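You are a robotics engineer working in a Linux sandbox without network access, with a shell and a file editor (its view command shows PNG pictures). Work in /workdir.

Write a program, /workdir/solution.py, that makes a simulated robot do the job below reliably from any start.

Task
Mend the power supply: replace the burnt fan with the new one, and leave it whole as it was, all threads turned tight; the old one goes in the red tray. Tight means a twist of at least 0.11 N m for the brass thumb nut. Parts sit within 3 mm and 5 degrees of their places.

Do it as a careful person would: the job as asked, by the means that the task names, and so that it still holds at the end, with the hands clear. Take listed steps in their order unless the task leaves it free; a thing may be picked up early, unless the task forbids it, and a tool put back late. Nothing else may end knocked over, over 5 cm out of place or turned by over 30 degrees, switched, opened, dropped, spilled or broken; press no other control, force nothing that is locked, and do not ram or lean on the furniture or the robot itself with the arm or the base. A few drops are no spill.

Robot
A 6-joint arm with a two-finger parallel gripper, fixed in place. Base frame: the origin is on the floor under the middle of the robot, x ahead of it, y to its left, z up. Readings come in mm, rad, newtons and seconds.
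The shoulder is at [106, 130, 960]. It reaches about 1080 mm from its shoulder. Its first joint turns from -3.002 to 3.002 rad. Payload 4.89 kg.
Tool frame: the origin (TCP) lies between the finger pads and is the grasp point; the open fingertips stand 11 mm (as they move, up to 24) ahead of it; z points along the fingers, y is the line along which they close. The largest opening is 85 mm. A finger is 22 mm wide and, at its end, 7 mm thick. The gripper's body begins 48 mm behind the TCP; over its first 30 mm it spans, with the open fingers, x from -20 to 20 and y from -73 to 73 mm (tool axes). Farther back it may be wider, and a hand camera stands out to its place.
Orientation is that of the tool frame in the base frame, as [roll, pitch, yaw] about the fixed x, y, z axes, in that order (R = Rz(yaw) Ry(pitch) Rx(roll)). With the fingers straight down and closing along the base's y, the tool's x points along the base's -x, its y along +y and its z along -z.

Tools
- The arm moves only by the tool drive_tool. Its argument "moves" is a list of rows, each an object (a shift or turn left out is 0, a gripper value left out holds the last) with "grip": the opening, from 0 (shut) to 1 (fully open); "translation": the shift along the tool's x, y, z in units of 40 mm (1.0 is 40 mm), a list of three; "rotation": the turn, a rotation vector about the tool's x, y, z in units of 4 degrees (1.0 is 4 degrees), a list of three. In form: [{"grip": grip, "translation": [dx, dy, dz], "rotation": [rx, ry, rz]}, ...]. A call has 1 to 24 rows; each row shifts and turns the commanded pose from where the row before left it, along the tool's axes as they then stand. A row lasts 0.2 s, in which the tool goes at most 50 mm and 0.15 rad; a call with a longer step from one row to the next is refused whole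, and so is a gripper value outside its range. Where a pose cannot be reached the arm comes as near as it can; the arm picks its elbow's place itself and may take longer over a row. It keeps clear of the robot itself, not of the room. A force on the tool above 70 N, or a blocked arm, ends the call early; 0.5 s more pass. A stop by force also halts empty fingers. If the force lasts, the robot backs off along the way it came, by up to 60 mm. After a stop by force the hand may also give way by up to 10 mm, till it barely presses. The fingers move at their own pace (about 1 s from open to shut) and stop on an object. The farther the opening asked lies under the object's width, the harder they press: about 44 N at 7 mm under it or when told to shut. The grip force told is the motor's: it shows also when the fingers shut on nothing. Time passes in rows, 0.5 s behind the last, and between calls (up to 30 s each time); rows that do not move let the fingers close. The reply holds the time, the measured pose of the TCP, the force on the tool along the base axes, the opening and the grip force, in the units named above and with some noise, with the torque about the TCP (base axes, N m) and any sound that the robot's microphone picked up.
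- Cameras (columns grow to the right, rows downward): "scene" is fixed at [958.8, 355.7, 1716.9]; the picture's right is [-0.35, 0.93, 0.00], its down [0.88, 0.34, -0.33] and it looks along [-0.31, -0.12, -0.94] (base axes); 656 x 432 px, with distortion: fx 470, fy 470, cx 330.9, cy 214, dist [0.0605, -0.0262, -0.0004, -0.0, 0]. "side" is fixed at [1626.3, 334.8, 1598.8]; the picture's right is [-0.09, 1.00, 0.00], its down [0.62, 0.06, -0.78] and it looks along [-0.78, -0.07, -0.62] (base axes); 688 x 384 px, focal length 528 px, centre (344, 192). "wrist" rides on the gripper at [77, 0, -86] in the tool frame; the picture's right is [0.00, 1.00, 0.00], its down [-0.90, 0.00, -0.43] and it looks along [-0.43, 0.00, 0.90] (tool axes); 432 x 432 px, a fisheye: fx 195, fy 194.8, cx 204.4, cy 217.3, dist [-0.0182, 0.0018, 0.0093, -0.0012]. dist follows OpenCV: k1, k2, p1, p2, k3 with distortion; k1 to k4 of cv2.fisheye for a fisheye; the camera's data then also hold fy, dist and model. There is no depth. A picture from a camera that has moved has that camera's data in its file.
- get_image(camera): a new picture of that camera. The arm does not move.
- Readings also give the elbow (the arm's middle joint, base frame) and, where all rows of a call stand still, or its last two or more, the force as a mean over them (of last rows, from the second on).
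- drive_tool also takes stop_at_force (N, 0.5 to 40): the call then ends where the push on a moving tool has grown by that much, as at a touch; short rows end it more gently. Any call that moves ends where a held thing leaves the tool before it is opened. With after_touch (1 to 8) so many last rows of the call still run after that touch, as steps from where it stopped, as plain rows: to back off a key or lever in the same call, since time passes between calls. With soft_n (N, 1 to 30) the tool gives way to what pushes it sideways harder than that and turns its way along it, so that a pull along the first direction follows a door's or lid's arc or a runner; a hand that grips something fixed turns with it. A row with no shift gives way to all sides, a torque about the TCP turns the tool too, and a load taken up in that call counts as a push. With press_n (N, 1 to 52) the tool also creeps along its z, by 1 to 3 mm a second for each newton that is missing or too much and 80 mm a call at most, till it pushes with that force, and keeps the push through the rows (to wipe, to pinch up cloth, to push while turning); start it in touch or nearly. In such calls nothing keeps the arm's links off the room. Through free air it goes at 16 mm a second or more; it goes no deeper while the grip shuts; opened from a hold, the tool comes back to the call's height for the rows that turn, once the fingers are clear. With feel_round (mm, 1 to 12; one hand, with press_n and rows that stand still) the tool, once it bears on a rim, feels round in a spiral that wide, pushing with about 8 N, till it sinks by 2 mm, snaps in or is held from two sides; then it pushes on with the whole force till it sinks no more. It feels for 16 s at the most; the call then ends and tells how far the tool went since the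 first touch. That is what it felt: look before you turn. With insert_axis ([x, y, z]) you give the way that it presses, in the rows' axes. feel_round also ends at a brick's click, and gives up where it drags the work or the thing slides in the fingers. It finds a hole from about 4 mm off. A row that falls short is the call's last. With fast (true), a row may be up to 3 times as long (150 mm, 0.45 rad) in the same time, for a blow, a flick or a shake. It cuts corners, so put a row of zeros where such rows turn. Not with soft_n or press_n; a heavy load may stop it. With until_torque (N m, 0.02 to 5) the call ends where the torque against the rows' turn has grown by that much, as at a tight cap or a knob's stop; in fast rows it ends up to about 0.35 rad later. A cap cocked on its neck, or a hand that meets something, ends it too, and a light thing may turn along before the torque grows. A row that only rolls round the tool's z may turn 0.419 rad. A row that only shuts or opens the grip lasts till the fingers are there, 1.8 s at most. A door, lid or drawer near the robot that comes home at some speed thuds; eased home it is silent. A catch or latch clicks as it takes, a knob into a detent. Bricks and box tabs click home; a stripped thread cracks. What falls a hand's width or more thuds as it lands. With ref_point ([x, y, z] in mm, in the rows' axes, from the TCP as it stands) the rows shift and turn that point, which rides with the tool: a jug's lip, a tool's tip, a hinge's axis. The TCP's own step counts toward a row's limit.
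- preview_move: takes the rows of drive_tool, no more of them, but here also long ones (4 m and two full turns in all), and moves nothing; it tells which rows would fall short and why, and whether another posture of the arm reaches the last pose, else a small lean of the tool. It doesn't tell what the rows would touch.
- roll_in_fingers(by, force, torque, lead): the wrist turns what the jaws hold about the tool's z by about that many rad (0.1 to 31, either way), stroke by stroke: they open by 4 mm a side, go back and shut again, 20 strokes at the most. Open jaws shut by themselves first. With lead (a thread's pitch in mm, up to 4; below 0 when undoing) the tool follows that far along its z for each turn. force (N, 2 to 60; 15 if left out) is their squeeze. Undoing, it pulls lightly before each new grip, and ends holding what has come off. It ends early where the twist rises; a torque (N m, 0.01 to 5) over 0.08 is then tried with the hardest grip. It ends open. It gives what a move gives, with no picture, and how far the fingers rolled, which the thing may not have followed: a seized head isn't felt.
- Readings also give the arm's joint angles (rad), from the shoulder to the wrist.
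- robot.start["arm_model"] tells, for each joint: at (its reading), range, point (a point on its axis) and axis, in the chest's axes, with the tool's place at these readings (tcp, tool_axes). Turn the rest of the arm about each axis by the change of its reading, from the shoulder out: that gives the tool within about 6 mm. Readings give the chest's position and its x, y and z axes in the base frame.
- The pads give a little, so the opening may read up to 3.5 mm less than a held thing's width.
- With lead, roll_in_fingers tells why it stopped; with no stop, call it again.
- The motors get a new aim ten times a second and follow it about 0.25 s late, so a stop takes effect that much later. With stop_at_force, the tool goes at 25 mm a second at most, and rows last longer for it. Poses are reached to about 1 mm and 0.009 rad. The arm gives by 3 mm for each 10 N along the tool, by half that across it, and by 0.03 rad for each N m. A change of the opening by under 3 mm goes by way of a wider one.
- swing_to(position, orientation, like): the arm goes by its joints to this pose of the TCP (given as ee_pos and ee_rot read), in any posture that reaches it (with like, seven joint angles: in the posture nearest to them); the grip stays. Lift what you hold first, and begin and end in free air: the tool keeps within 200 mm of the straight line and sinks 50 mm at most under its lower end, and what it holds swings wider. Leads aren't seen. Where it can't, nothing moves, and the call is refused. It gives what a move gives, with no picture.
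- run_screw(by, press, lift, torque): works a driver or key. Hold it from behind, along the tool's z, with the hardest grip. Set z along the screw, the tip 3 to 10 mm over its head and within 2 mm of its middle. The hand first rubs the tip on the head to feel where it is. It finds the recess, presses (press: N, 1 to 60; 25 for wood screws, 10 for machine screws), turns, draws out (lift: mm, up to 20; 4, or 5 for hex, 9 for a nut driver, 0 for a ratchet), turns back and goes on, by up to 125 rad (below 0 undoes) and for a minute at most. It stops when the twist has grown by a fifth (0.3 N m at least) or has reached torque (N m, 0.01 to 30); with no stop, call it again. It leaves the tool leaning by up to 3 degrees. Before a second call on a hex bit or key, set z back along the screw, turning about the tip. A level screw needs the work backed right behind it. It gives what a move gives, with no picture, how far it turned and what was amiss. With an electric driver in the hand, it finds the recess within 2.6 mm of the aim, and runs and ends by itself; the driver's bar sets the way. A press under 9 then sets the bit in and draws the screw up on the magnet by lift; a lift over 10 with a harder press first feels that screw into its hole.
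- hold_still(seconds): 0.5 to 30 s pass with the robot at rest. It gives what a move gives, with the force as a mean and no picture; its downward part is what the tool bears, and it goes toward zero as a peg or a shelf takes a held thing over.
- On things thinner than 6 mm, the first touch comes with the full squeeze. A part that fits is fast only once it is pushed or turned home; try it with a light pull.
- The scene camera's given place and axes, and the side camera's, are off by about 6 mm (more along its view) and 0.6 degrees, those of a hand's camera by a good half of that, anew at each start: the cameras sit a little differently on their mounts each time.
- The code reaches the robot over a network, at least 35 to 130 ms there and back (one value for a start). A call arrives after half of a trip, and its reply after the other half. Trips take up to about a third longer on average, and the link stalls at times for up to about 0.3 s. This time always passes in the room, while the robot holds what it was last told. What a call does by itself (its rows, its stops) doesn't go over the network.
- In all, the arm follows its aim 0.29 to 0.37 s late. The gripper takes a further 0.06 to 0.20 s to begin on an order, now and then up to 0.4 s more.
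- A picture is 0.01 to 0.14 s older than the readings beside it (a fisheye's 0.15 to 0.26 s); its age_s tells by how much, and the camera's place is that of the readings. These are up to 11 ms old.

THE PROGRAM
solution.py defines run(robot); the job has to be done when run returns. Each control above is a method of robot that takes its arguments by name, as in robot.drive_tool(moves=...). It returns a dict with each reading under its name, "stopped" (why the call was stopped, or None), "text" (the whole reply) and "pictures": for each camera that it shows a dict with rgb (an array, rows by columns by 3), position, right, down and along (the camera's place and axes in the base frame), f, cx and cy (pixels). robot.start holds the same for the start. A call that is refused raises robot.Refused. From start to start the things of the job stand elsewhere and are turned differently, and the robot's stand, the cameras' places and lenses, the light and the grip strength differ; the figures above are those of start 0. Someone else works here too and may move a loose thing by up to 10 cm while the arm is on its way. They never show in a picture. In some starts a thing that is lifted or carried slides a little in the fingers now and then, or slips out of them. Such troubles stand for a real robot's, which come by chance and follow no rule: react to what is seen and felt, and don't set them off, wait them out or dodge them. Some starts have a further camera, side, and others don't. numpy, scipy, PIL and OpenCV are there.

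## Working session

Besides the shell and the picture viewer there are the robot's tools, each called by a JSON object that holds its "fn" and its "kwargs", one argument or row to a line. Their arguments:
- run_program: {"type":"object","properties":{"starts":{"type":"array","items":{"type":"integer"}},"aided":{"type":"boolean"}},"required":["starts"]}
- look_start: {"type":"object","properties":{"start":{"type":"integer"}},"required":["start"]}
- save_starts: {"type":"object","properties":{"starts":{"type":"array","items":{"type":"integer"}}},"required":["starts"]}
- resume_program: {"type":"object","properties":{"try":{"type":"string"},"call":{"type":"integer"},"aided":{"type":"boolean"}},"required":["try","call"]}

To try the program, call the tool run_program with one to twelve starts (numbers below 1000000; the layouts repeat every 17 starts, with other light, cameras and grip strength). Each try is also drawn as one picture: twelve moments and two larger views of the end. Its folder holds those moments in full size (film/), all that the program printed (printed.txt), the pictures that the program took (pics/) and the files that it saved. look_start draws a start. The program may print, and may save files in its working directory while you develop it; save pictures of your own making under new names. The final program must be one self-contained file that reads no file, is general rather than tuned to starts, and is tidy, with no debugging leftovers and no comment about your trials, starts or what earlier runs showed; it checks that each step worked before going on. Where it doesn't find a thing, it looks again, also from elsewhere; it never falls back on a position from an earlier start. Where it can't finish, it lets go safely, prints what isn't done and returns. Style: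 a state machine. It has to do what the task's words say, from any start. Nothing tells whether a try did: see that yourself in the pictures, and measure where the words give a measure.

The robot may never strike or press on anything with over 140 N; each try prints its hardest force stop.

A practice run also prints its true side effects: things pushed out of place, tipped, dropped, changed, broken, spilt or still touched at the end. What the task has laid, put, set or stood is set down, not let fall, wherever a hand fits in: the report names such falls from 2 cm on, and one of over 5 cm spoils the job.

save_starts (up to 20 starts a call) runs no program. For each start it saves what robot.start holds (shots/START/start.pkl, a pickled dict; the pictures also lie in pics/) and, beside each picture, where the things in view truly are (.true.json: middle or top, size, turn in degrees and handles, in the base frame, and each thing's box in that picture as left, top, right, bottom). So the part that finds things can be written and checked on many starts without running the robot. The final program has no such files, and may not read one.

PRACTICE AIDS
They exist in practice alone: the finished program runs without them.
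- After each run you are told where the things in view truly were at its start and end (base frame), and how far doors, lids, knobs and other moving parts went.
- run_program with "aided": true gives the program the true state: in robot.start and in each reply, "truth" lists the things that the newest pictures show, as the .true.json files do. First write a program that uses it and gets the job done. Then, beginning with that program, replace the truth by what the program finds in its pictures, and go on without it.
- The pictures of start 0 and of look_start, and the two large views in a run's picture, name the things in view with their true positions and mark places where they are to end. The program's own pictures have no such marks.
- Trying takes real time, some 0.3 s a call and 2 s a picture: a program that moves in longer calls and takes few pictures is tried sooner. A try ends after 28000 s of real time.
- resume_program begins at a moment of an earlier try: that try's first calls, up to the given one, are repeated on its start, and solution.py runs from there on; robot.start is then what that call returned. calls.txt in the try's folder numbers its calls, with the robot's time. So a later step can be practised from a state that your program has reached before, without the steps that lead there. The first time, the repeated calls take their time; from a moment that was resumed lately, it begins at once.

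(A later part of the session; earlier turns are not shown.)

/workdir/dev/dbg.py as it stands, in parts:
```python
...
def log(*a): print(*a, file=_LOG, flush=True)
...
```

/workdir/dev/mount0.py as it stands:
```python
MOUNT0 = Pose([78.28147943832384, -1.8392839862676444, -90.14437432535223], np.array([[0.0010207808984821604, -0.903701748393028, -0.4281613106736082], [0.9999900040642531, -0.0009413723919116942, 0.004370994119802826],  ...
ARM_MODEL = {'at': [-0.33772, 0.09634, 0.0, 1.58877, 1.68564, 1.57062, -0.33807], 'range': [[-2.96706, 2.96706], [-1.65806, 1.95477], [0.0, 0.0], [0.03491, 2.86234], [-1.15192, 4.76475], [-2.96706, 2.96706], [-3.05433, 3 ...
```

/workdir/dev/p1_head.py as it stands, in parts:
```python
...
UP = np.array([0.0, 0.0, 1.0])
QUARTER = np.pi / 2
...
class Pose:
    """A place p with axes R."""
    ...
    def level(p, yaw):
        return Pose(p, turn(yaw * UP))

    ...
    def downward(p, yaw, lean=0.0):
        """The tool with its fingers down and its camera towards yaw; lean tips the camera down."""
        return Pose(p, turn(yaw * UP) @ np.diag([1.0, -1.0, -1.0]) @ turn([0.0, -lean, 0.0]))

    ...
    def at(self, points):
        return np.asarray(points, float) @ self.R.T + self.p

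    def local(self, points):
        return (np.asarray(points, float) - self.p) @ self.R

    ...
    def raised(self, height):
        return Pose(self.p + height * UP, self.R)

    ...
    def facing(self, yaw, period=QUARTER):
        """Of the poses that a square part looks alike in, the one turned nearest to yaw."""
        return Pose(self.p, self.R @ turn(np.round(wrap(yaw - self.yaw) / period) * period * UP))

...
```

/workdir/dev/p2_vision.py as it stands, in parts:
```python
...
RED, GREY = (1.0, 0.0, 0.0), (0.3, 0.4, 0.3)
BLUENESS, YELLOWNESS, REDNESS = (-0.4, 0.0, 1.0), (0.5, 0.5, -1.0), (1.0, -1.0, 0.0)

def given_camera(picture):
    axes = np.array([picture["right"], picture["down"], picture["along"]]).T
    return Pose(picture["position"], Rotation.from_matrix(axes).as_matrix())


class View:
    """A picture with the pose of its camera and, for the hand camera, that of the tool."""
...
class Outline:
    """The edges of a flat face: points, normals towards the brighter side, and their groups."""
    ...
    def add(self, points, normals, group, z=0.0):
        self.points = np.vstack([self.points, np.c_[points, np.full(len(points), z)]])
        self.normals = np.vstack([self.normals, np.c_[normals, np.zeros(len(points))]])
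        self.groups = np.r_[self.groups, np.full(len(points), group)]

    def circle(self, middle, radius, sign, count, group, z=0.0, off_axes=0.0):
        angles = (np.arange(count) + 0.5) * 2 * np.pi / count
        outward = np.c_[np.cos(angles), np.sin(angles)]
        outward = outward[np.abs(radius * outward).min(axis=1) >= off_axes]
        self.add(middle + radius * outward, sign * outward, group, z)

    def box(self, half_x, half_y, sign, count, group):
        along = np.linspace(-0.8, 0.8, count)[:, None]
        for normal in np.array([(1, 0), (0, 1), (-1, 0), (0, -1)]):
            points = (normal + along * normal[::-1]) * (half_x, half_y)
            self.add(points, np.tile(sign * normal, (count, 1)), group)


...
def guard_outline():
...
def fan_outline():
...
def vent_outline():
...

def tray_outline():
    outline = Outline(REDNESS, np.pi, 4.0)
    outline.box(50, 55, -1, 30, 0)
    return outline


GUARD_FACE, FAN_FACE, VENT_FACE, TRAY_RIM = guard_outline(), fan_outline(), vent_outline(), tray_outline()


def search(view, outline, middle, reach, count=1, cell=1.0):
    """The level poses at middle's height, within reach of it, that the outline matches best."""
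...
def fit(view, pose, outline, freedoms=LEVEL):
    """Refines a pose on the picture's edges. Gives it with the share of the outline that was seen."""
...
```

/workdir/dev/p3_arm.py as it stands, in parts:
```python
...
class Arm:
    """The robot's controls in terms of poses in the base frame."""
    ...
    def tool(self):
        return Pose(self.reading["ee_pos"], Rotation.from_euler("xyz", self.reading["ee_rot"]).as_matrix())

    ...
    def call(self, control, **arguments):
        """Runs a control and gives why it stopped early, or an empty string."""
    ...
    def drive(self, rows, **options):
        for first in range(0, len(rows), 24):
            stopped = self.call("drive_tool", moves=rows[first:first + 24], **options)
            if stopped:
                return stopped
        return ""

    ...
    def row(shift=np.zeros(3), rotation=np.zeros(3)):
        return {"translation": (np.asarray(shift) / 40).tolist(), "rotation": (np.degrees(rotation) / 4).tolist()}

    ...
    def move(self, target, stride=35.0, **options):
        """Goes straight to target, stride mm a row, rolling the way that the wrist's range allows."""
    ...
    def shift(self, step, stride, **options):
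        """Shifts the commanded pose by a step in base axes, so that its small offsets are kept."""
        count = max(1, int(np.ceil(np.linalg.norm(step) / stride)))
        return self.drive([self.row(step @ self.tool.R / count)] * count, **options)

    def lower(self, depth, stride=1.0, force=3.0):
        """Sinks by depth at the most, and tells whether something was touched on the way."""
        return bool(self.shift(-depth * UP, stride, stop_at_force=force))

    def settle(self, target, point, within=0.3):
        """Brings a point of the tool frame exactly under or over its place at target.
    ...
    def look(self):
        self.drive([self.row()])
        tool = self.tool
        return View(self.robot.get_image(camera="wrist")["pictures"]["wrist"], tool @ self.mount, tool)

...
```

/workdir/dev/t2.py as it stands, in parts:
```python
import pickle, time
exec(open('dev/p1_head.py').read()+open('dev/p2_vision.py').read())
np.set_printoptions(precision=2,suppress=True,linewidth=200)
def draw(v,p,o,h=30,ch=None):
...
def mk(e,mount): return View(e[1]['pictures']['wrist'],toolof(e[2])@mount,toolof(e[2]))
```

View /workdir/v/a.png

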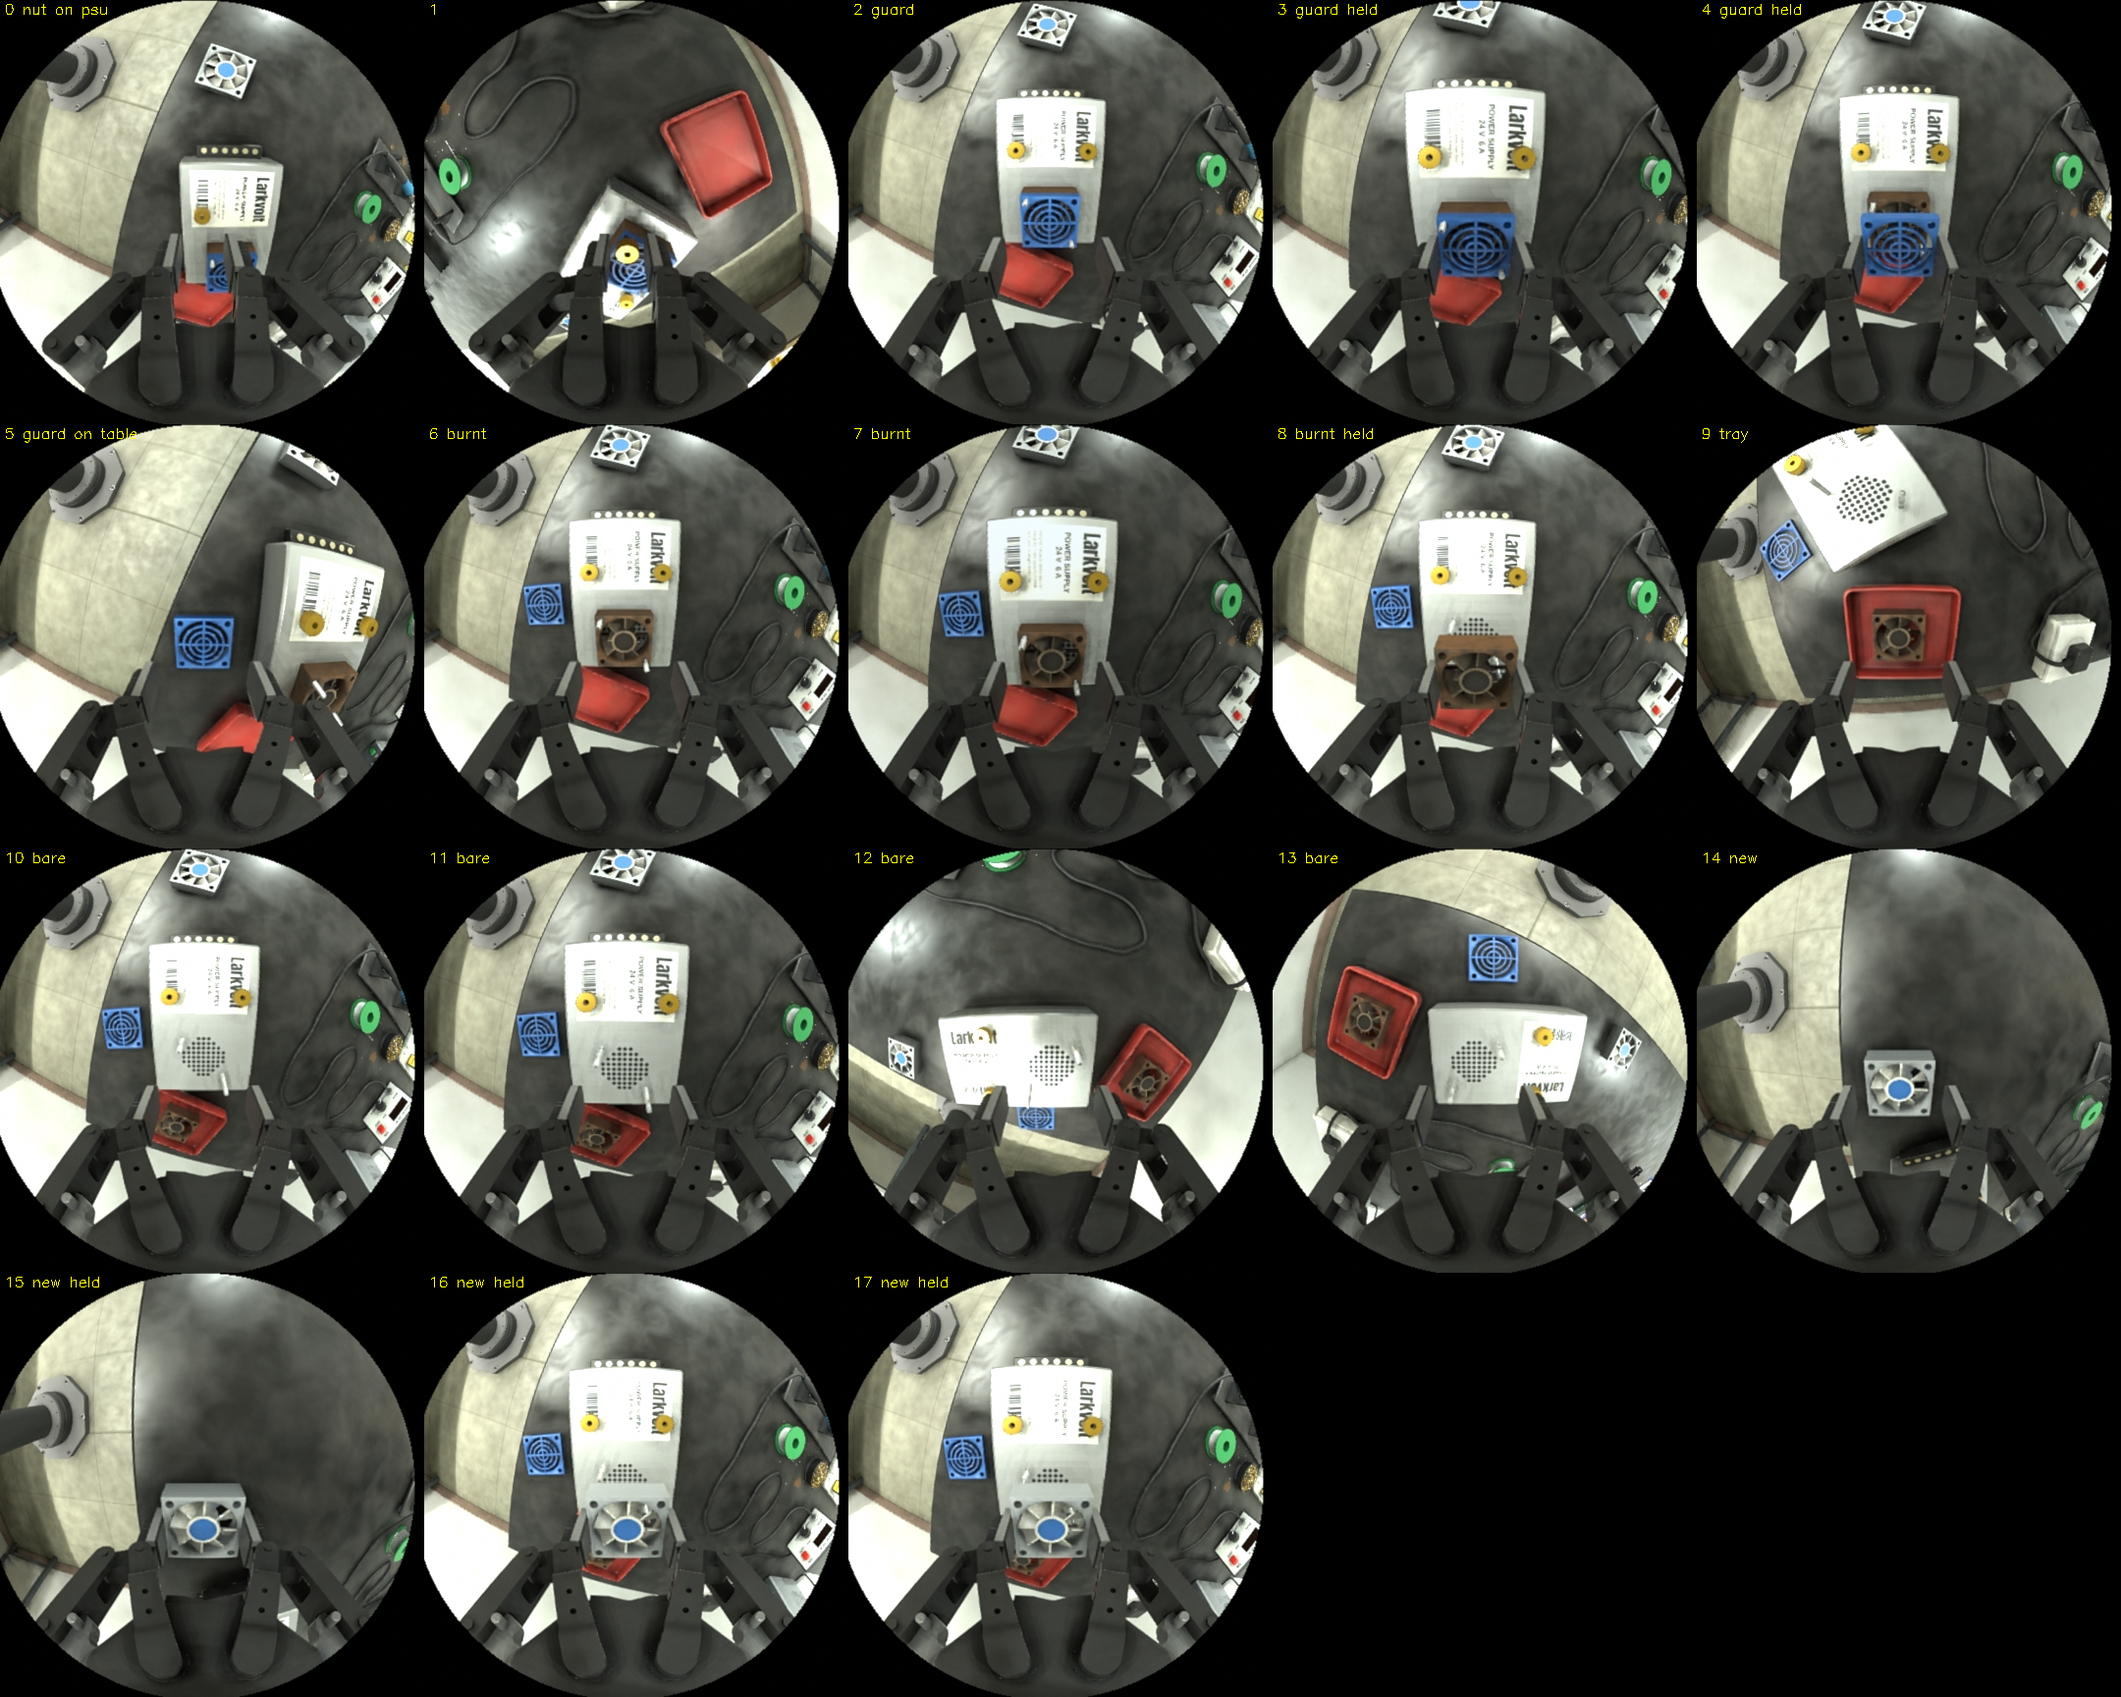

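```bash
cd /workdir; cat > dev/t11.py <<'E'
exec(open('dev/t2.py').read())
L=pickle.load(open('runs/006_start0/log.pkl','rb'))
ims=[]
def crop(i,x,y,r=30):
    im=L[i][1]['pictures']['wrist']['rgb'][y-r:y+r,x-r:x+r,::-1]
    ims.append(cv2.resize(im,(360,360),interpolation=cv2.INTER_CUBIC))
crop(0,206,218);crop(1,206,258);crop(5,318,204);crop(5,376,205);crop(7,165,160);crop(7,254,160);crop(9,100,42);crop(12,138,190);crop(13,277,190);crop(3,160,160)
cv2.imwrite('v/a.png',np.vstack([np.hstack(ims[r:r+5]) for r in range(0,len(ims),5)]))
E
python3 dev/t11.py; ls runs; ls runs/004_start0 runs/005_start0 runs/004_start0/pics
```

```text
002_start0
003_start0
004_start0
005_start0
006_start0
007_start1
007_start10
007_start11
007_start12
007_start2
007_start3
007_start4
007_start5
007_start6
007_start7
007_start8
007_start9
008_start0
009_start0
runs/004_start0:
calls.txt
film
film.png
log.pkl
pics
printed.txt
solution.py

runs/004_start0/pics:
114_wrist.json
114_wrist.png
117_wrist.json
117_wrist.png
120_wrist.json
120_wrist.png
122_wrist.json
122_wrist.png
124_wrist.json
124_wrist.png

runs/005_start0:
calls.txt
film
film.png
log.pkl
pics
printed.txt
solution.py
```

View /workdir/v/a.png

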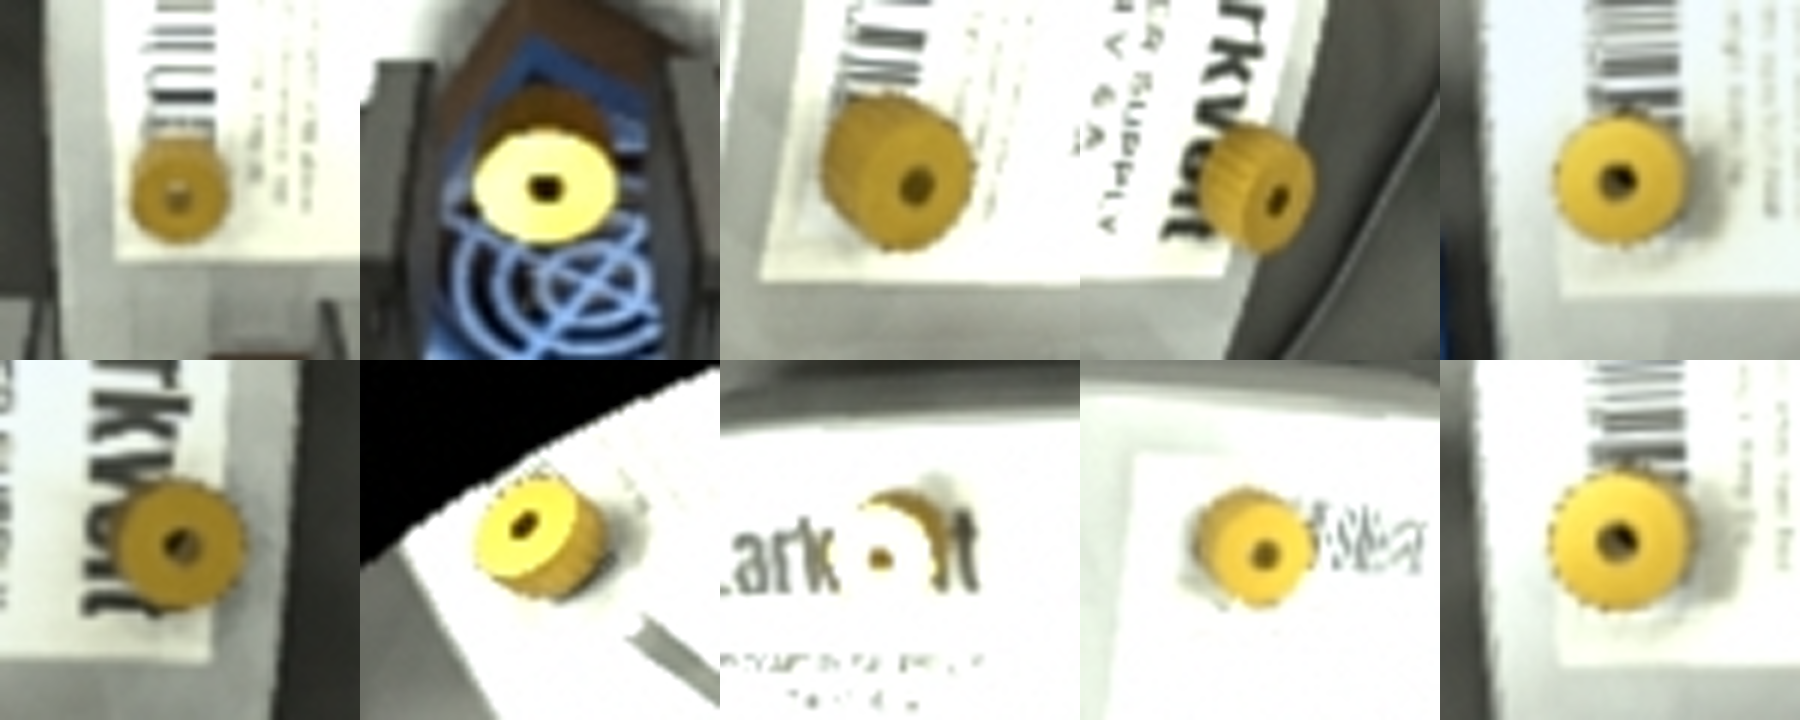

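```bash
cd /workdir; grep -h "roll_in" runs/00[3-6]_start0/calls.txt | cut -c1-250 | sort | uniq | head -20; grep -h -i "roll" runs/00[3-6]_start0/printed.txt | cut -c1-420 | head -20
```

```text
113 391.7 s roll_in_fingers
114 455.6 s roll_in_fingers
128 426.2 s roll_in_fingers
129 444.1 s roll_in_fingers
91 140.1 s roll_in_fingers
92 203.9 s roll_in_fingers
94 268.5 s roll_in_fingers
96 301.1 s roll_in_fingers
roll t 140.1 pos [753.2, 452.5, 853.4] rot [3.14, -0.002, -0.373] F [0.7, 0.6, -0.2] T [0.02, 0.01, -0.01] w 23.2 g 0.1 j7 -2.351 stop None []
fingers rolled: -6.283
roll t 203.9 pos [753.8, 452.4, 854.9] rot [-3.131, 0.003, -0.368] F [0.5, -0.1, -0.3] T [-0.04, -0.01, -0.04] w 23.2 g 0.1 j7 -2.361 stop None []
   >> mean force: [-0.04, 0.09, -0.13] | fingers rolled: -12.566 | strokes: 5 ['stopped', 'text', 'mean force', 'fingers rolled', 'strokes', 'truth', 'pictures']
roll t 268.5 pos [752.0, 452.5, 856.9] rot [-3.138, 0.007, -0.358] F [-0.5, -0.2, -0.6] T [-0.04, 0.01, 0.01] w 23.2 g 0.0 j7 -2.368 stop None []
   >> mean force: [-0.08, 0.01, -0.11] | fingers rolled: -12.566 | strokes: 5 ['stopped', 'text', 'mean force', 'fingers rolled', 'strokes', 'truth', 'pictures']
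roll t 301.1 pos [753.7, 453.0, 863.0] rot [3.138, 0.007, -0.007] F [-0.5, -0.9, 0.8] T [0.0, 0.01, 0.01] w 15.0 g 43.5 j7 -2.717 stop it has come off its thread and is still held []
   >> fingers rolled: -6.632 | strokes: 3 | stopped: it has come off its thread and is still held ['stopped', 'text', 'fingers rolled', 'strokes', 'truth', 'pictures']
roll t 391.7 pos [804.0, 475.3, 854.2] rot [3.14, 0.005, -0.013] F [-0.2, -0.2, -0.5] T [-0.02, 0.04, -0.01] w 23.0 g 0.0 j7 -2.714 stop None []
   >> mean force: [0.0, 0.05, 0.0] | fingers rolled: -16.057 | strokes: 6 ['stopped', 'text', 'mean force', 'fingers rolled', 'strokes', 'truth', 'pictures']
roll t 455.6 pos [804.9, 474.5, 855.8] rot [3.135, -0.006, -0.014] F [0.4, 0.2, -0.4] T [0.0, 0.02, 0.0] w 23.0 g 0.1 j7 -2.71 stop None []
   >> mean force: [-0.14, 0.43, -0.06] | fingers rolled: -12.566 | strokes: 5 ['stopped', 'text', 'mean force', 'fingers rolled', 'strokes', 'truth', 'pictures']
roll t 426.2 pos [804.4, 474.2, 853.6] F [-0.5, -0.7, 1.2] T [0.01, 0.01, 0.03] w 23.4 g 0.0 j7 -2.721 stop None
   >> mean force: [0.03, 0.16, 0.14] | fingers rolled: -12.392 | strokes: 5 ['stopped', 'text', 'mean force', 'fingers rolled', 'strokes', 'truth', 'pictures']
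roll t 444.1 pos [804.0, 474.7, 859.2] F [0.7, -0.8, -0.1] T [0.0, -0.02, -0.01] w 15.1 g 43.7 j7 -2.721 stop it has come off its thread and is still held
   >> fingers rolled: -3.142 | strokes: 2 | stopped: it has come off its thread and is still held ['stopped', 'text', 'fingers rolled', 'strokes', 'truth', 'pictures']
```

```bash
cd /workdir; cat > dev/t12.py <<'E'
exec(open('dev/t2.py').read())
import json,glob
LID=Outline(GREY,np.pi,2.5); LID.box(75,50,-1,30,0)
FS=Outline(RED,QUARTER,2.5); FS.box(25,25,-1,10,0); FS.circle((0,0),8.5,1,30,1)
for s in range(17):
    st=pickle.load(open(f'shots/{s}/start.pkl','rb'))
    pic=st['pictures']['scene']; v=View(pic,given_camera(pic))
    tr={t['name']:t for t in json.load(open(glob.glob(f'shots/{s}/pics/*scene.true.json')[0]))['things']}
    out=[]
    t0=time.time()
    for o,z,true,cell in((LID,798,Pose.level(tr['blue fan guard']['centre'],np.radians(tr['power supply module']['yaw'])).at([-35,0,0]),4),(FS,770,np.array(tr['new fan']['centre']),2.5),(TRAY_RIM,772,np.array(tr['red tray']['top']),4)):
        c=v.camera; mid=c.p+c.R[:,2]*(z-c.p[2])/c.R[2,2]
        r=search(v,o,mid,750,3,cell)
        out.append(' '.join(f'{a:.2f}@{np.linalg.norm((p.p-true)[:2]):.0f}' for a,p in r))
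    print(s,' | '.join(out),round(time.time()-t0,1), tr['power supply module']['yaw'],tr['new fan']['yaw'],tr['red tray']['size'])
E
python3 dev/t12.py
```

```text
0 0.95@11 0.66@405 0.61@431 | 0.92@10 0.71@277 0.57@336 | 0.91@11 0.41@39 0.40@48 1.8 -21.0 -41.0 [88.0, 98.0]
1 0.94@0 0.67@629 0.63@152 | 0.92@4 0.63@264 0.62@306 | 0.91@4 0.51@39 0.41@39 1.7 -48.0 -44.0 [88.0, 98.0]
2 0.93@9 0.68@721 0.63@820 | 0.91@8 0.61@121 0.57@228 | 0.90@5 0.44@35 0.41@41 1.8 -44.0 -134.0 [88.0, 98.0]
3 0.95@9 0.68@578 0.60@949 | 0.85@8 0.60@204 0.57@351 | 0.88@8 0.41@32 0.40@35 1.7 -31.0 124.0 [88.0, 98.0]
4 0.96@11 0.58@162 0.56@742 | 0.92@15 0.58@245 0.58@221 | 0.92@12 0.45@37 0.40@49 1.8 -28.0 47.0 [88.0, 98.0]Traceback (most recent call last):
  File "/workdir/dev/t12.py", line 11, in <module>
    for o,z,true,cell in((LID,798,Pose.level(tr['blue fan guard']['centre'],np.radians(tr['power supply module']['yaw'])).at([-35,0,0]),4),(FS,770,np.array(tr['new fan']['centre']),2.5),(TRAY_RIM,772,np.array(tr['red tray']['top']),4)):
                                                                                                                                                                                                                 ~~~~~~~~~~~~~~^^^^^^^
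KeyError: 'top'
```

```bash
cd /workdir; sed -i "s/np.array(tr\['red tray'\]\['top'\])/np.array(tr['red tray'].get('top') or tr['red tray']['centre'])/" dev/t12.py; python3 dev/t12.py | tail -12; python3 -c "
import json,glob
for t in json.load(open(glob.glob('shots/5/pics/*scene.true.json')[0]))['things']: print(t)"
```

```text
5 0.95@11 0.62@640 0.62@450 | 0.88@13 0.64@162 0.61@236 | 0.91@8 0.38@29 0.38@45 2.1 -49.0 86.0 [100.0, 110.0, 22.0]
6 0.95@10 0.69@492 0.66@811 | 0.94@7 0.66@231 0.65@394 | 0.91@14 0.44@34 0.39@47 2.2 -128.0 42.0 [88.0, 98.0]
7 0.95@13 0.63@500 0.62@349 | 0.92@11 0.68@146 0.66@352 | 0.91@13 0.39@32 0.39@28 2.0 -55.0 -108.0 [88.0, 98.0]
8 0.94@10 0.72@467 0.62@131 | 0.91@9 0.64@426 0.63@412 | 0.91@12 0.54@860 0.44@28 2.1 -54.0 84.0 [88.0, 98.0]
9 0.95@26 0.72@637 0.67@728 | 0.93@24 0.60@202 0.60@325 | 0.90@24 0.39@13 0.39@62 2.1 -31.0 -32.0 [88.0, 98.0]
10 0.94@19 0.71@471 0.67@555 | 0.92@21 0.68@480 0.64@241 | 0.92@21 0.43@26 0.41@54 2.1 -49.0 -27.0 [88.0, 98.0]
11 0.94@13 0.64@684 0.63@467 | 0.95@12 0.65@495 0.63@237 | 0.91@13 0.43@45 0.43@30 2.0 -22.0 -20.0 [100.0, 110.0, 22.0]
12 0.95@8 0.59@773 0.56@203 | 0.86@9 0.61@220 0.55@185 | 0.90@7 0.40@40 0.39@30 2.0 -71.0 58.0 [88.0, 98.0]
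13 0.94@23 0.65@339 0.64@293 | 0.89@21 0.62@195 0.57@107 | 0.90@26 0.46@58 0.42@61 2.0 -25.0 137.0 [100.0, 110.0, 22.0]
14 0.95@8 0.70@640 0.67@669 | 0.94@12 0.74@286 0.62@494 | 0.92@11 0.41@38 0.41@43 2.1 -27.0 -136.0 [88.0, 98.0]
15 0.94@14 0.72@311 0.70@449 | 0.92@11 0.68@192 0.67@372 | 0.92@17 0.43@869 0.43@23 2.1 -6.0 61.0 [88.0, 98.0]
16 0.94@5 0.73@471 0.64@569 | 0.91@6 0.69@586 0.69@139 | 0.91@6 0.42@34 0.40@49 2.0 -13.0 -16.0 [88.0, 98.0]
{'name': 'power supply module', 'centre': [577.0, 544.0, 791.0], 'size': [164.0, 100.0, 83.0], 'yaw': -49.0, 'tilt': 0, 'foot_top_z': [750.0, 833.0], 'box': [314, 234, 414, 304]}
{'name': 'new fan', 'centre': [524.0, 698.0, 760.0], 'size': [50.0, 50.0, 20.0], 'yaw': 86.0, 'tilt': 0, 'foot_top_z': [750.0, 770.0], 'box': [434, 272, 477, 313]}
{'name': 'blue fan guard', 'centre': [605.0, 512.0, 822.0], 'size': [50.0, 50.0, 8.0], 'yaw': -49.0, 'tilt': 0, 'foot_top_z': [818.0, 826.0], 'box': [325, 252, 358, 285]}
{'name': 'brass thumb nut', 'centre': [576.0, 514.0, 832.0], 'size': [16.0, 15.0, 12.0], 'yaw': -49.0, 'tilt': 0, 'foot_top_z': [826.0, 838.0], 'box': [347, 249, 357, 259]}
{'name': 'brass thumb nut', 'centre': [633.0, 510.0, 832.0], 'size': [16.0, 15.0, 12.0], 'yaw': -49.0, 'tilt': 0, 'foot_top_z': [826.0, 838.0], 'box': [326, 277, 336, 287]}
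{'name': 'burnt fan', 'centre': [605.0, 512.0, 808.0], 'size': [50.0, 50.0, 20.0], 'yaw': -49.0, 'tilt': 0, 'foot_top_z': [798.0, 818.0], 'box': [325, 255, 358, 287]}
{'name': 'red tray', 'top': [785.0, 456.0, 754.0], 'size': [88.0, 98.0], 'yaw': -47.0}
{'name': 'red tray', 'centre': [785.0, 456.0, 761.0], 'size': [100.0, 110.0, 22.0], 'yaw': -47.0, 'tilt': 0, 'foot_top_z': [750.0, 772.0], 'box': [221, 306, 289, 381]}
```

```bash
cd /workdir; cat > dev/t13.py <<'E'
exec(open('dev/t2.py').read()+open('dev/mount0.py').read())
L=pickle.load(open('runs/006_start0/log.pkl','rb'))
LID=Outline(GREY,np.pi,2.5)
along=np.linspace(-0.8,0.8,20)[:,None]
for g,n in enumerate(np.array([(1,0),(0,1),(-1,0),(0,-1)])):
    LID.add((n+along*n[::-1])*(75,50)+(-35,0),np.tile(-n,(20,1)),g)
seat=Pose.level([778.3,462.9,798],np.radians(-21.4))
v=mk(L[11],MOUNT0); seat,q=fit(v,seat,VENT_FACE); print(seat.p,np.degrees(seat.yaw),q)
ims=[]
for i in (0,2,4,6,7,8,10,11,12,13,16,17):
    v=mk(L[i],MOUNT0); print(i,end=' ')
    LID.reach=4
    ims.append(draw(v,seat,LID,h=125))
cv2.imwrite('v/a.png',np.vstack([np.hstack(ims[r:r+4]) for r in range(0,len(ims),4)]))
E
python3 dev/t13.py
```

```text
[777.85 463.33 798.  ] -21.455580482643153 0.8267543859649122
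0 swell [0.91 0.12 0.68 0.44] clear [0.4  1.   0.95 1.  ]
2 swell [0.57 0.77 1.8  0.66] clear [0.45 1.   0.5  1.  ]
4 swell [-1.6   0.8   1.56  0.47] clear [0.65 1.   0.6  1.  ]
6 swell [0.95 0.22 1.78 1.05] clear [0.95 1.   0.75 1.  ]
7 swell [-1.83  1.07  2.09  0.58] clear [0.85 0.95 0.35 0.95]
8 swell [1.17 0.7  1.57 0.55] clear [0.65 1.   0.6  1.  ]
10 swell [0.34 0.14 1.26 0.76] clear [0.95 1.   1.   1.  ]
11 swell [1.6  0.8  1.58 0.79] clear [1.   0.95 0.8  1.  ]
12 swell [-0.26 -0.1   1.99  1.18] clear [1.   1.   0.85 0.75]
13 swell [ 0.01  1.71  1.54 -0.72] clear [1.  0.7 1.  1. ]
16 swell [-0.58  1.08  2.06  0.37] clear [0.5 1.  0.5 1. ]
17 swell [0.5  0.41 1.45 0.92] clear [0.3 1.  0.9 1. ]
```

View /workdir/v/a.png

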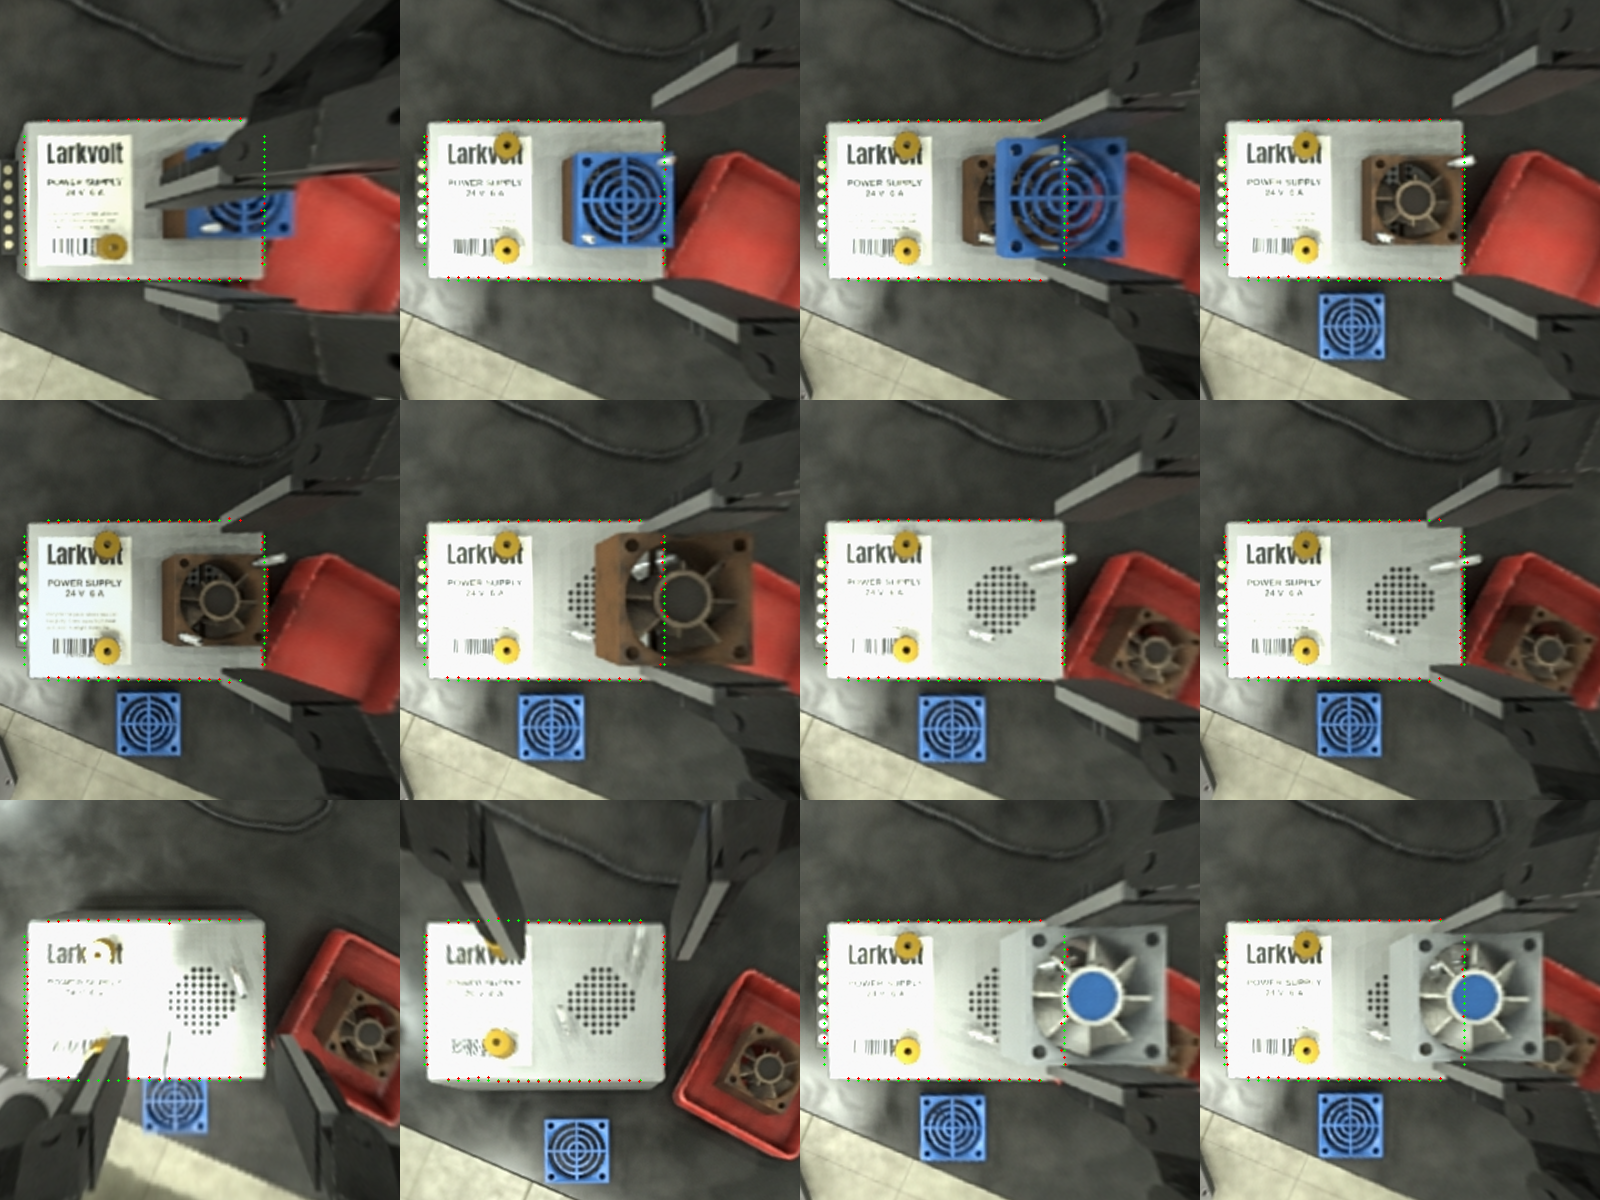

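```bash
cd /workdir; python3 - <<'E'
s=open('dev/p2_vision.py').read()
s=s.replace('''BLUENESS, YELLOWNESS, REDNESS = (-0.4, 0.0, 1.0), (0.5, 0.5, -1.0), (1.0, -1.0, 0.0)''','''BLUENESS, WARMTH, REDNESS = (-0.4, 0.0, 1.0), (1.0, 0.0, -0.7), (1.0, -1.0, 0.0)''')
s=s.replace('''def tray_outline():
    outline = Outline(REDNESS, np.pi, 4.0)
    outline.box(50, 55, -1, 30, 0)
    return outline


GUARD_FACE, FAN_FACE, VENT_FACE, TRAY_RIM = guard_outline(), fan_outline(), vent_outline(), tray_outline()
''','''def nut_outline():
    outline = Outline(WARMTH, 0.06, 1.4)
    outline.circle((0, 0), 2.0, 1, 24, 0)
    outline.circle((0, 0), 7.5, -1, 40, 1)
    return outline


def box_outline(channel, half_x, half_y):
    outline = Outline(channel, np.pi, 3.0)
    outline.box(half_x, half_y, -1, 30, 0)
    return outline


GUARD_FACE, FAN_FACE, VENT_FACE, NUT_FACE = guard_outline(), fan_outline(), vent_outline(), nut_outline()
LID_EDGE, TRAY_RIM = box_outline(GREY, 73.9, 49.3), box_outline(REDNESS, 50, 55)
''')
open('dev/p2_vision.py','w').write(s)
E
cat > dev/t14.py <<'E'
exec(open('dev/t2.py').read()+open('dev/mount0.py').read())
L=pickle.load(open('runs/006_start0/log.pkl','rb'))
ims=[]
for i in (0,1,2,3,5,7,9,11,12,13):
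    v=mk(L[i],MOUNT0)
    for t in L[i][1]['truth']:
        if 'thumb' in t['name'] and len(ims)<20:
            c=np.array(t['centre'])+6*UP
            r=search(v,NUT_FACE,c,40,2)
            p,q=fit(v,min(r,key=lambda x:np.linalg.norm(x[1].p-c))[1],NUT_FACE,[0,1]); print(i,[(round(float(a),2),(b.p-c)[:2]) for a,b in r],p.p-c,round(q,2),end=' ')
            ims.append(draw(v,p,NUT_FACE,h=15,ch=1))
while len(ims)%5: ims.append(ims[0]*0)
cv2.imwrite('v/a.png',cv2.resize(np.vstack([np.hstack(ims[r:r+5]) for r in range(0,len(ims),5)]),None,fx=.6,fy=.6))
E
python3 dev/t14.py; sed -n 96,102p runs/004_start0/calls.txt
```

```text
0 [(0.82, array([0., 0.])), (0.36, array([18., 35.]))] [-0.36  0.2   0.  ] 0.36 swell [0.18 0.24] clear [0.62 0.75]
0 [(0.33, array([-31., -10.])), (0.31, array([ -7., -21.]))] [ -7.85 -22.63   0.  ] 0.2 swell [  nan -0.07] clear [0.   0.45]
1 [(0.8, array([1., 0.])), (0.4, array([10.,  2.]))] [-0.19 -0.05  0.  ] 0.61 swell [-0.54 -0.24] clear [1.   0.78]
1 [(0.92, array([0., 0.])), (0.45, array([32., 17.]))] [-0.07  0.46  0.  ] 0.94 swell [-0.31 -0.37] clear [0.92 1.  ]
2 [(0.94, array([0., 0.])), (0.46, array([-36.,  36.]))] [ 0.53 -0.26  0.  ] 0.77 swell [-0.27  0.26] clear [0.96 0.95]
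2 [(0.92, array([0., 0.])), (0.48, array([ 8., -5.]))] [ 0.09 -0.2   0.  ] 0.75 swell [-0.25  0.43] clear [0.96 0.95]
3 [(0.95, array([0., 0.])), (0.43, array([21., 35.]))] [ 0.03 -0.14  0.  ] 0.91 swell [0.12 0.33] clear [1. 1.]
3 [(0.92, array([0., 0.])), (0.46, array([-5.,  8.]))] [-0.37 -0.08  0.  ] 0.88 swell [0.11 0.22] clear [1.   0.97]
5 [(0.87, array([0., 0.])), (0.52, array([-39.,  33.]))] [-0.07 -0.33  0.  ] 0.69 swell [0.03 0.49] clear [1.  0.9]
5 [(0.66, array([0., 0.])), (0.43, array([  0., -14.]))] [0.09 0.52 0.  ] 0.56 swell [-0.16 -0.15] clear [1.  0.7]
7 [(0.94, array([0., 0.])), (0.42, array([-35.,  36.]))] [0.24 0.01 0.  ] 0.78 swell [-0.02  0.23] clear [1.   0.97]
7 [(0.91, array([0., 0.])), (0.6, array([ 36., -26.]))] [-0.26 -0.19  0.  ] 0.81 swell [0.03 0.26] clear [1.   0.97]
9 [(0.43, array([17.,  1.])), (0.35, array([  8., -12.]))] [  8.59 -11.91   0.  ] 0.16 swell [0.13 0.24] clear [0.04 0.4 ]
9 [(0.21, array([36., -7.])), (0.19, array([32., -8.]))] [35.06 -8.57  0.  ] 0.12 swell [ nan -0.2] clear [0.   0.33]
11 [(0.94, array([0., 0.])), (0.44, array([  2., -39.]))] [-0.11  0.23  0.  ] 0.89 swell [-0.04  0.32] clear [1. 1.]
11 [(0.92, array([-1.,  0.])), (0.46, array([9., 3.]))] [-0.57  0.26  0.  ] 0.69 swell [0.16 0.18] clear [1.   0.95]
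12 [(0.44, array([1., 2.])), (0.34, array([-3., 11.]))] [0.95 0.75 0.  ] 0.2 swell [ 0.54 -0.39] clear [0.08 0.4 ]
12 [(0.51, array([5., 2.])), (0.44, array([13.,  0.]))] [4.59 2.05 0.  ] 0.38 swell [0.49 0.08] clear [0.46 0.6 ]
13 [(0.92, array([ 0., -1.])), (0.36, array([-9., -4.]))] [ 0.22 -0.71  0.  ] 0.77 swell [0.08 0.16] clear [1.   0.97]
13 [(0.44, array([-2., -2.])), (0.37, array([ -7., -12.]))] [-1.78 -3.37  0.  ] 0.19 swell [ 0.3  -0.09] clear [0.46 0.4 ]
96 301.1 s roll_in_fingers
97 301.2 s get_image
98 302.7 s drive_tool
99 302.8 s get_image
100 304.6 s drive_tool
101 304.7 s get_image
numpy/_core/fromnumeric.py:3860: RuntimeWarning: Mean of empty slice.
  return _methods._mean(a, axis=axis, dtype=dtype,
numpy/_core/_methods.py:144: RuntimeWarning: invalid value encountered in scalar divide
  ret = ret.dtype.type(ret / rcount)
```

View /workdir/v/a.png

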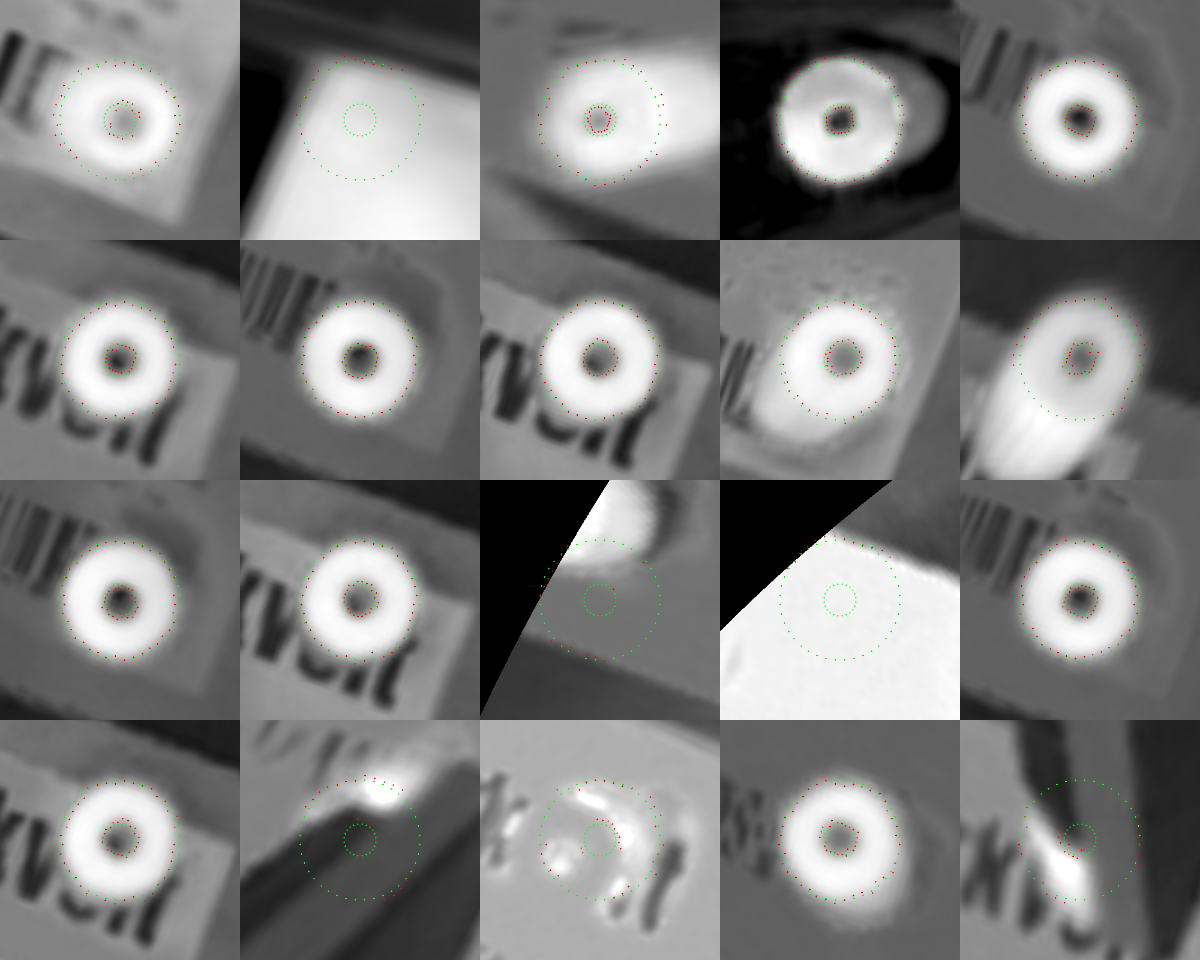

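```bash
cd /workdir; cat > dev/e8.py <<'E'
def run(robot):
    robot.start.setdefault('arm_model', ARM_MODEL); robot.start['pictures'] = {'wrist': robot.get_image(camera='wrist')['pictures']['wrist']}
    arm = Arm(robot); arm.mount = MOUNT0
    seat = Pose.level([778.3, 462.9, 798], np.radians(-21.4))
    yaw = seat.yaw + np.pi
    arm.move(Pose.downward([*arm.tool.p[:2], 880], arm.tool.yaw), 10)
    arm.move(Pose.downward(seat.at([20, 0, 82]), yaw), 10)
    v = arm.look()
    (a, p), = search(v, GUARD_FACE, seat.p + 28 * UP, 12)
    p, q = fit(v, p.facing(seat.yaw), GUARD_FACE); log('guard', p.p, np.degrees(p.yaw), a, q)
    seat = p.raised(-28)
    def hold():
        v = arm.look()
        (a, p), = search(v, NUT_FACE, v.tool.at([0, 0, 15]), 8)
        p1, q = fit(v, p, NUT_FACE, [0, 1]); p2, q2 = fit(v, p, NUT_FACE, [0, 1, 2])
        log('hold', v.tool.local(p1.p), round(q, 2), v.tool.local(p2.p), round(q2, 2), a)
        return v.tool.local(p1.p)
    h = hold()
    low = np.array([h[0], h[1], 27])
    rel = lambda: seat.local(arm.tool.at(low)) - (-20, -20, 0)
    def trial(off, feel=0):
        t = Pose.downward([0, 0, 0], yaw); t.p = seat.at([-20 + off[0], -20 + off[1], 38]) - t.R @ low
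        arm.move(t, 10); arm.settle(t, low)
        before = rel()
        touched = arm.lower(10, 0.5, 3)
        log('TRIAL', off, 'before', before, 'touched', touched, 'after', rel(), np.round(arm.reading['ft_force'], 1))
        arm.look()
        if feel:
            arm.drive([arm.row()] * 24, press_n=8, feel_round=feel)
            log('FELT', rel(), arm.reading['stopped']); arm.look()
    def back():
        arm.shift(8 * UP, 2)
    for off, feel in [((0, 0), 0), ((0.8, 0), 0), ((0, 1.5), 0), ((0, 2.5), 3), ((0, 0), 3)]:
        trial(off, feel); back()
    hold()
    trial((0, 0))
    for k in range(6):
        why = arm.call('roll_in_fingers', by=12.0, lead=0.7, torque=0.16, force=15)
        log('ROLL', why, rel()); arm.look()
        if why: break
    arm.shift(30 * UP, 10); arm.look()
E
cat dev/p1_head.py dev/p2_vision.py dev/p3_arm.py dev/dbg.py dev/mount0.py dev/e8.py > solution.py
```

```text
(no output)
```

{"fn": "resume_program", "kwargs": {
  "try": "004_start0",
  "call": 100,
  "aided": true
}}

```text
start 0: the program ran to its end; ended at 426 s after 82 calls; force stops 0; side effects: none; picture: runs/010_start0/film.png
truly, at the start (base frame, mm): power supply module middle [739.0, 479.0, 791.0], turned -21.0 degrees; new fan middle [584.0, 534.0, 760.0], turned -41.0 degrees; blue fan guard middle [779.0, 464.0, 822.0], turned -21.0 degrees; brass thumb nut middle [753.0, 453.0, 832.0], turned -21.0 degrees; brass thumb nut middle [804.0, 476.0, 832.0], turned -21.0 degrees; burnt fan middle [779.0, 464.0, 808.0], turned -21.0 degrees; red tray top [881.0, 386.0, 754.0], turned -50.0 degrees
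truly, at the end (base frame, mm): power supply module middle [739.0, 477.0, 791.0], turned -23.0 degrees; new fan middle [584.0, 534.0, 760.0], turned -41.0 degrees; blue fan guard middle [778.0, 461.0, 822.0], turned -23.0 degrees; brass thumb nut middle [748.0, 477.0, 804.0], turned 25.0 degrees; brass thumb nut middle [804.0, 472.0, 832.0], turned -22.0 degrees; burnt fan middle [778.0, 461.0, 808.0], turned -23.0 degrees; red tray top [881.0, 386.0, 754.0], turned -50.0 degrees; red tray middle [881.0, 386.0, 761.0], turned -50.0 degrees; iron cord middle [892.0, 650.0, 755.0]; solder reel middle [823.0, 713.0, 761.0], turned 45.0 degrees; soldering iron middle [793.0, 787.0, 789.0], turned 45.0 degrees; soldering station plug middle [1068.0, 524.0, 792.0], turned -45.0 degrees; soldering station cord middle [1039.0, 599.0, 765.0]; iron stand middle [802.0, 795.0, 779.0], turned -45.0 degrees; brass wool tip cleaner middle [896.0, 787.0, 763.0], turned -45.0 degrees; station power switch middle [1049.0, 747.0, 809.0], turned to -12.0 degrees (shut -12.0, open 12.0)
truly, parts that move: station power switch turns from -12 (shut) to 12 (open) degrees: -12 at the start, -12 to -12 on the way, -12 at the end
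```

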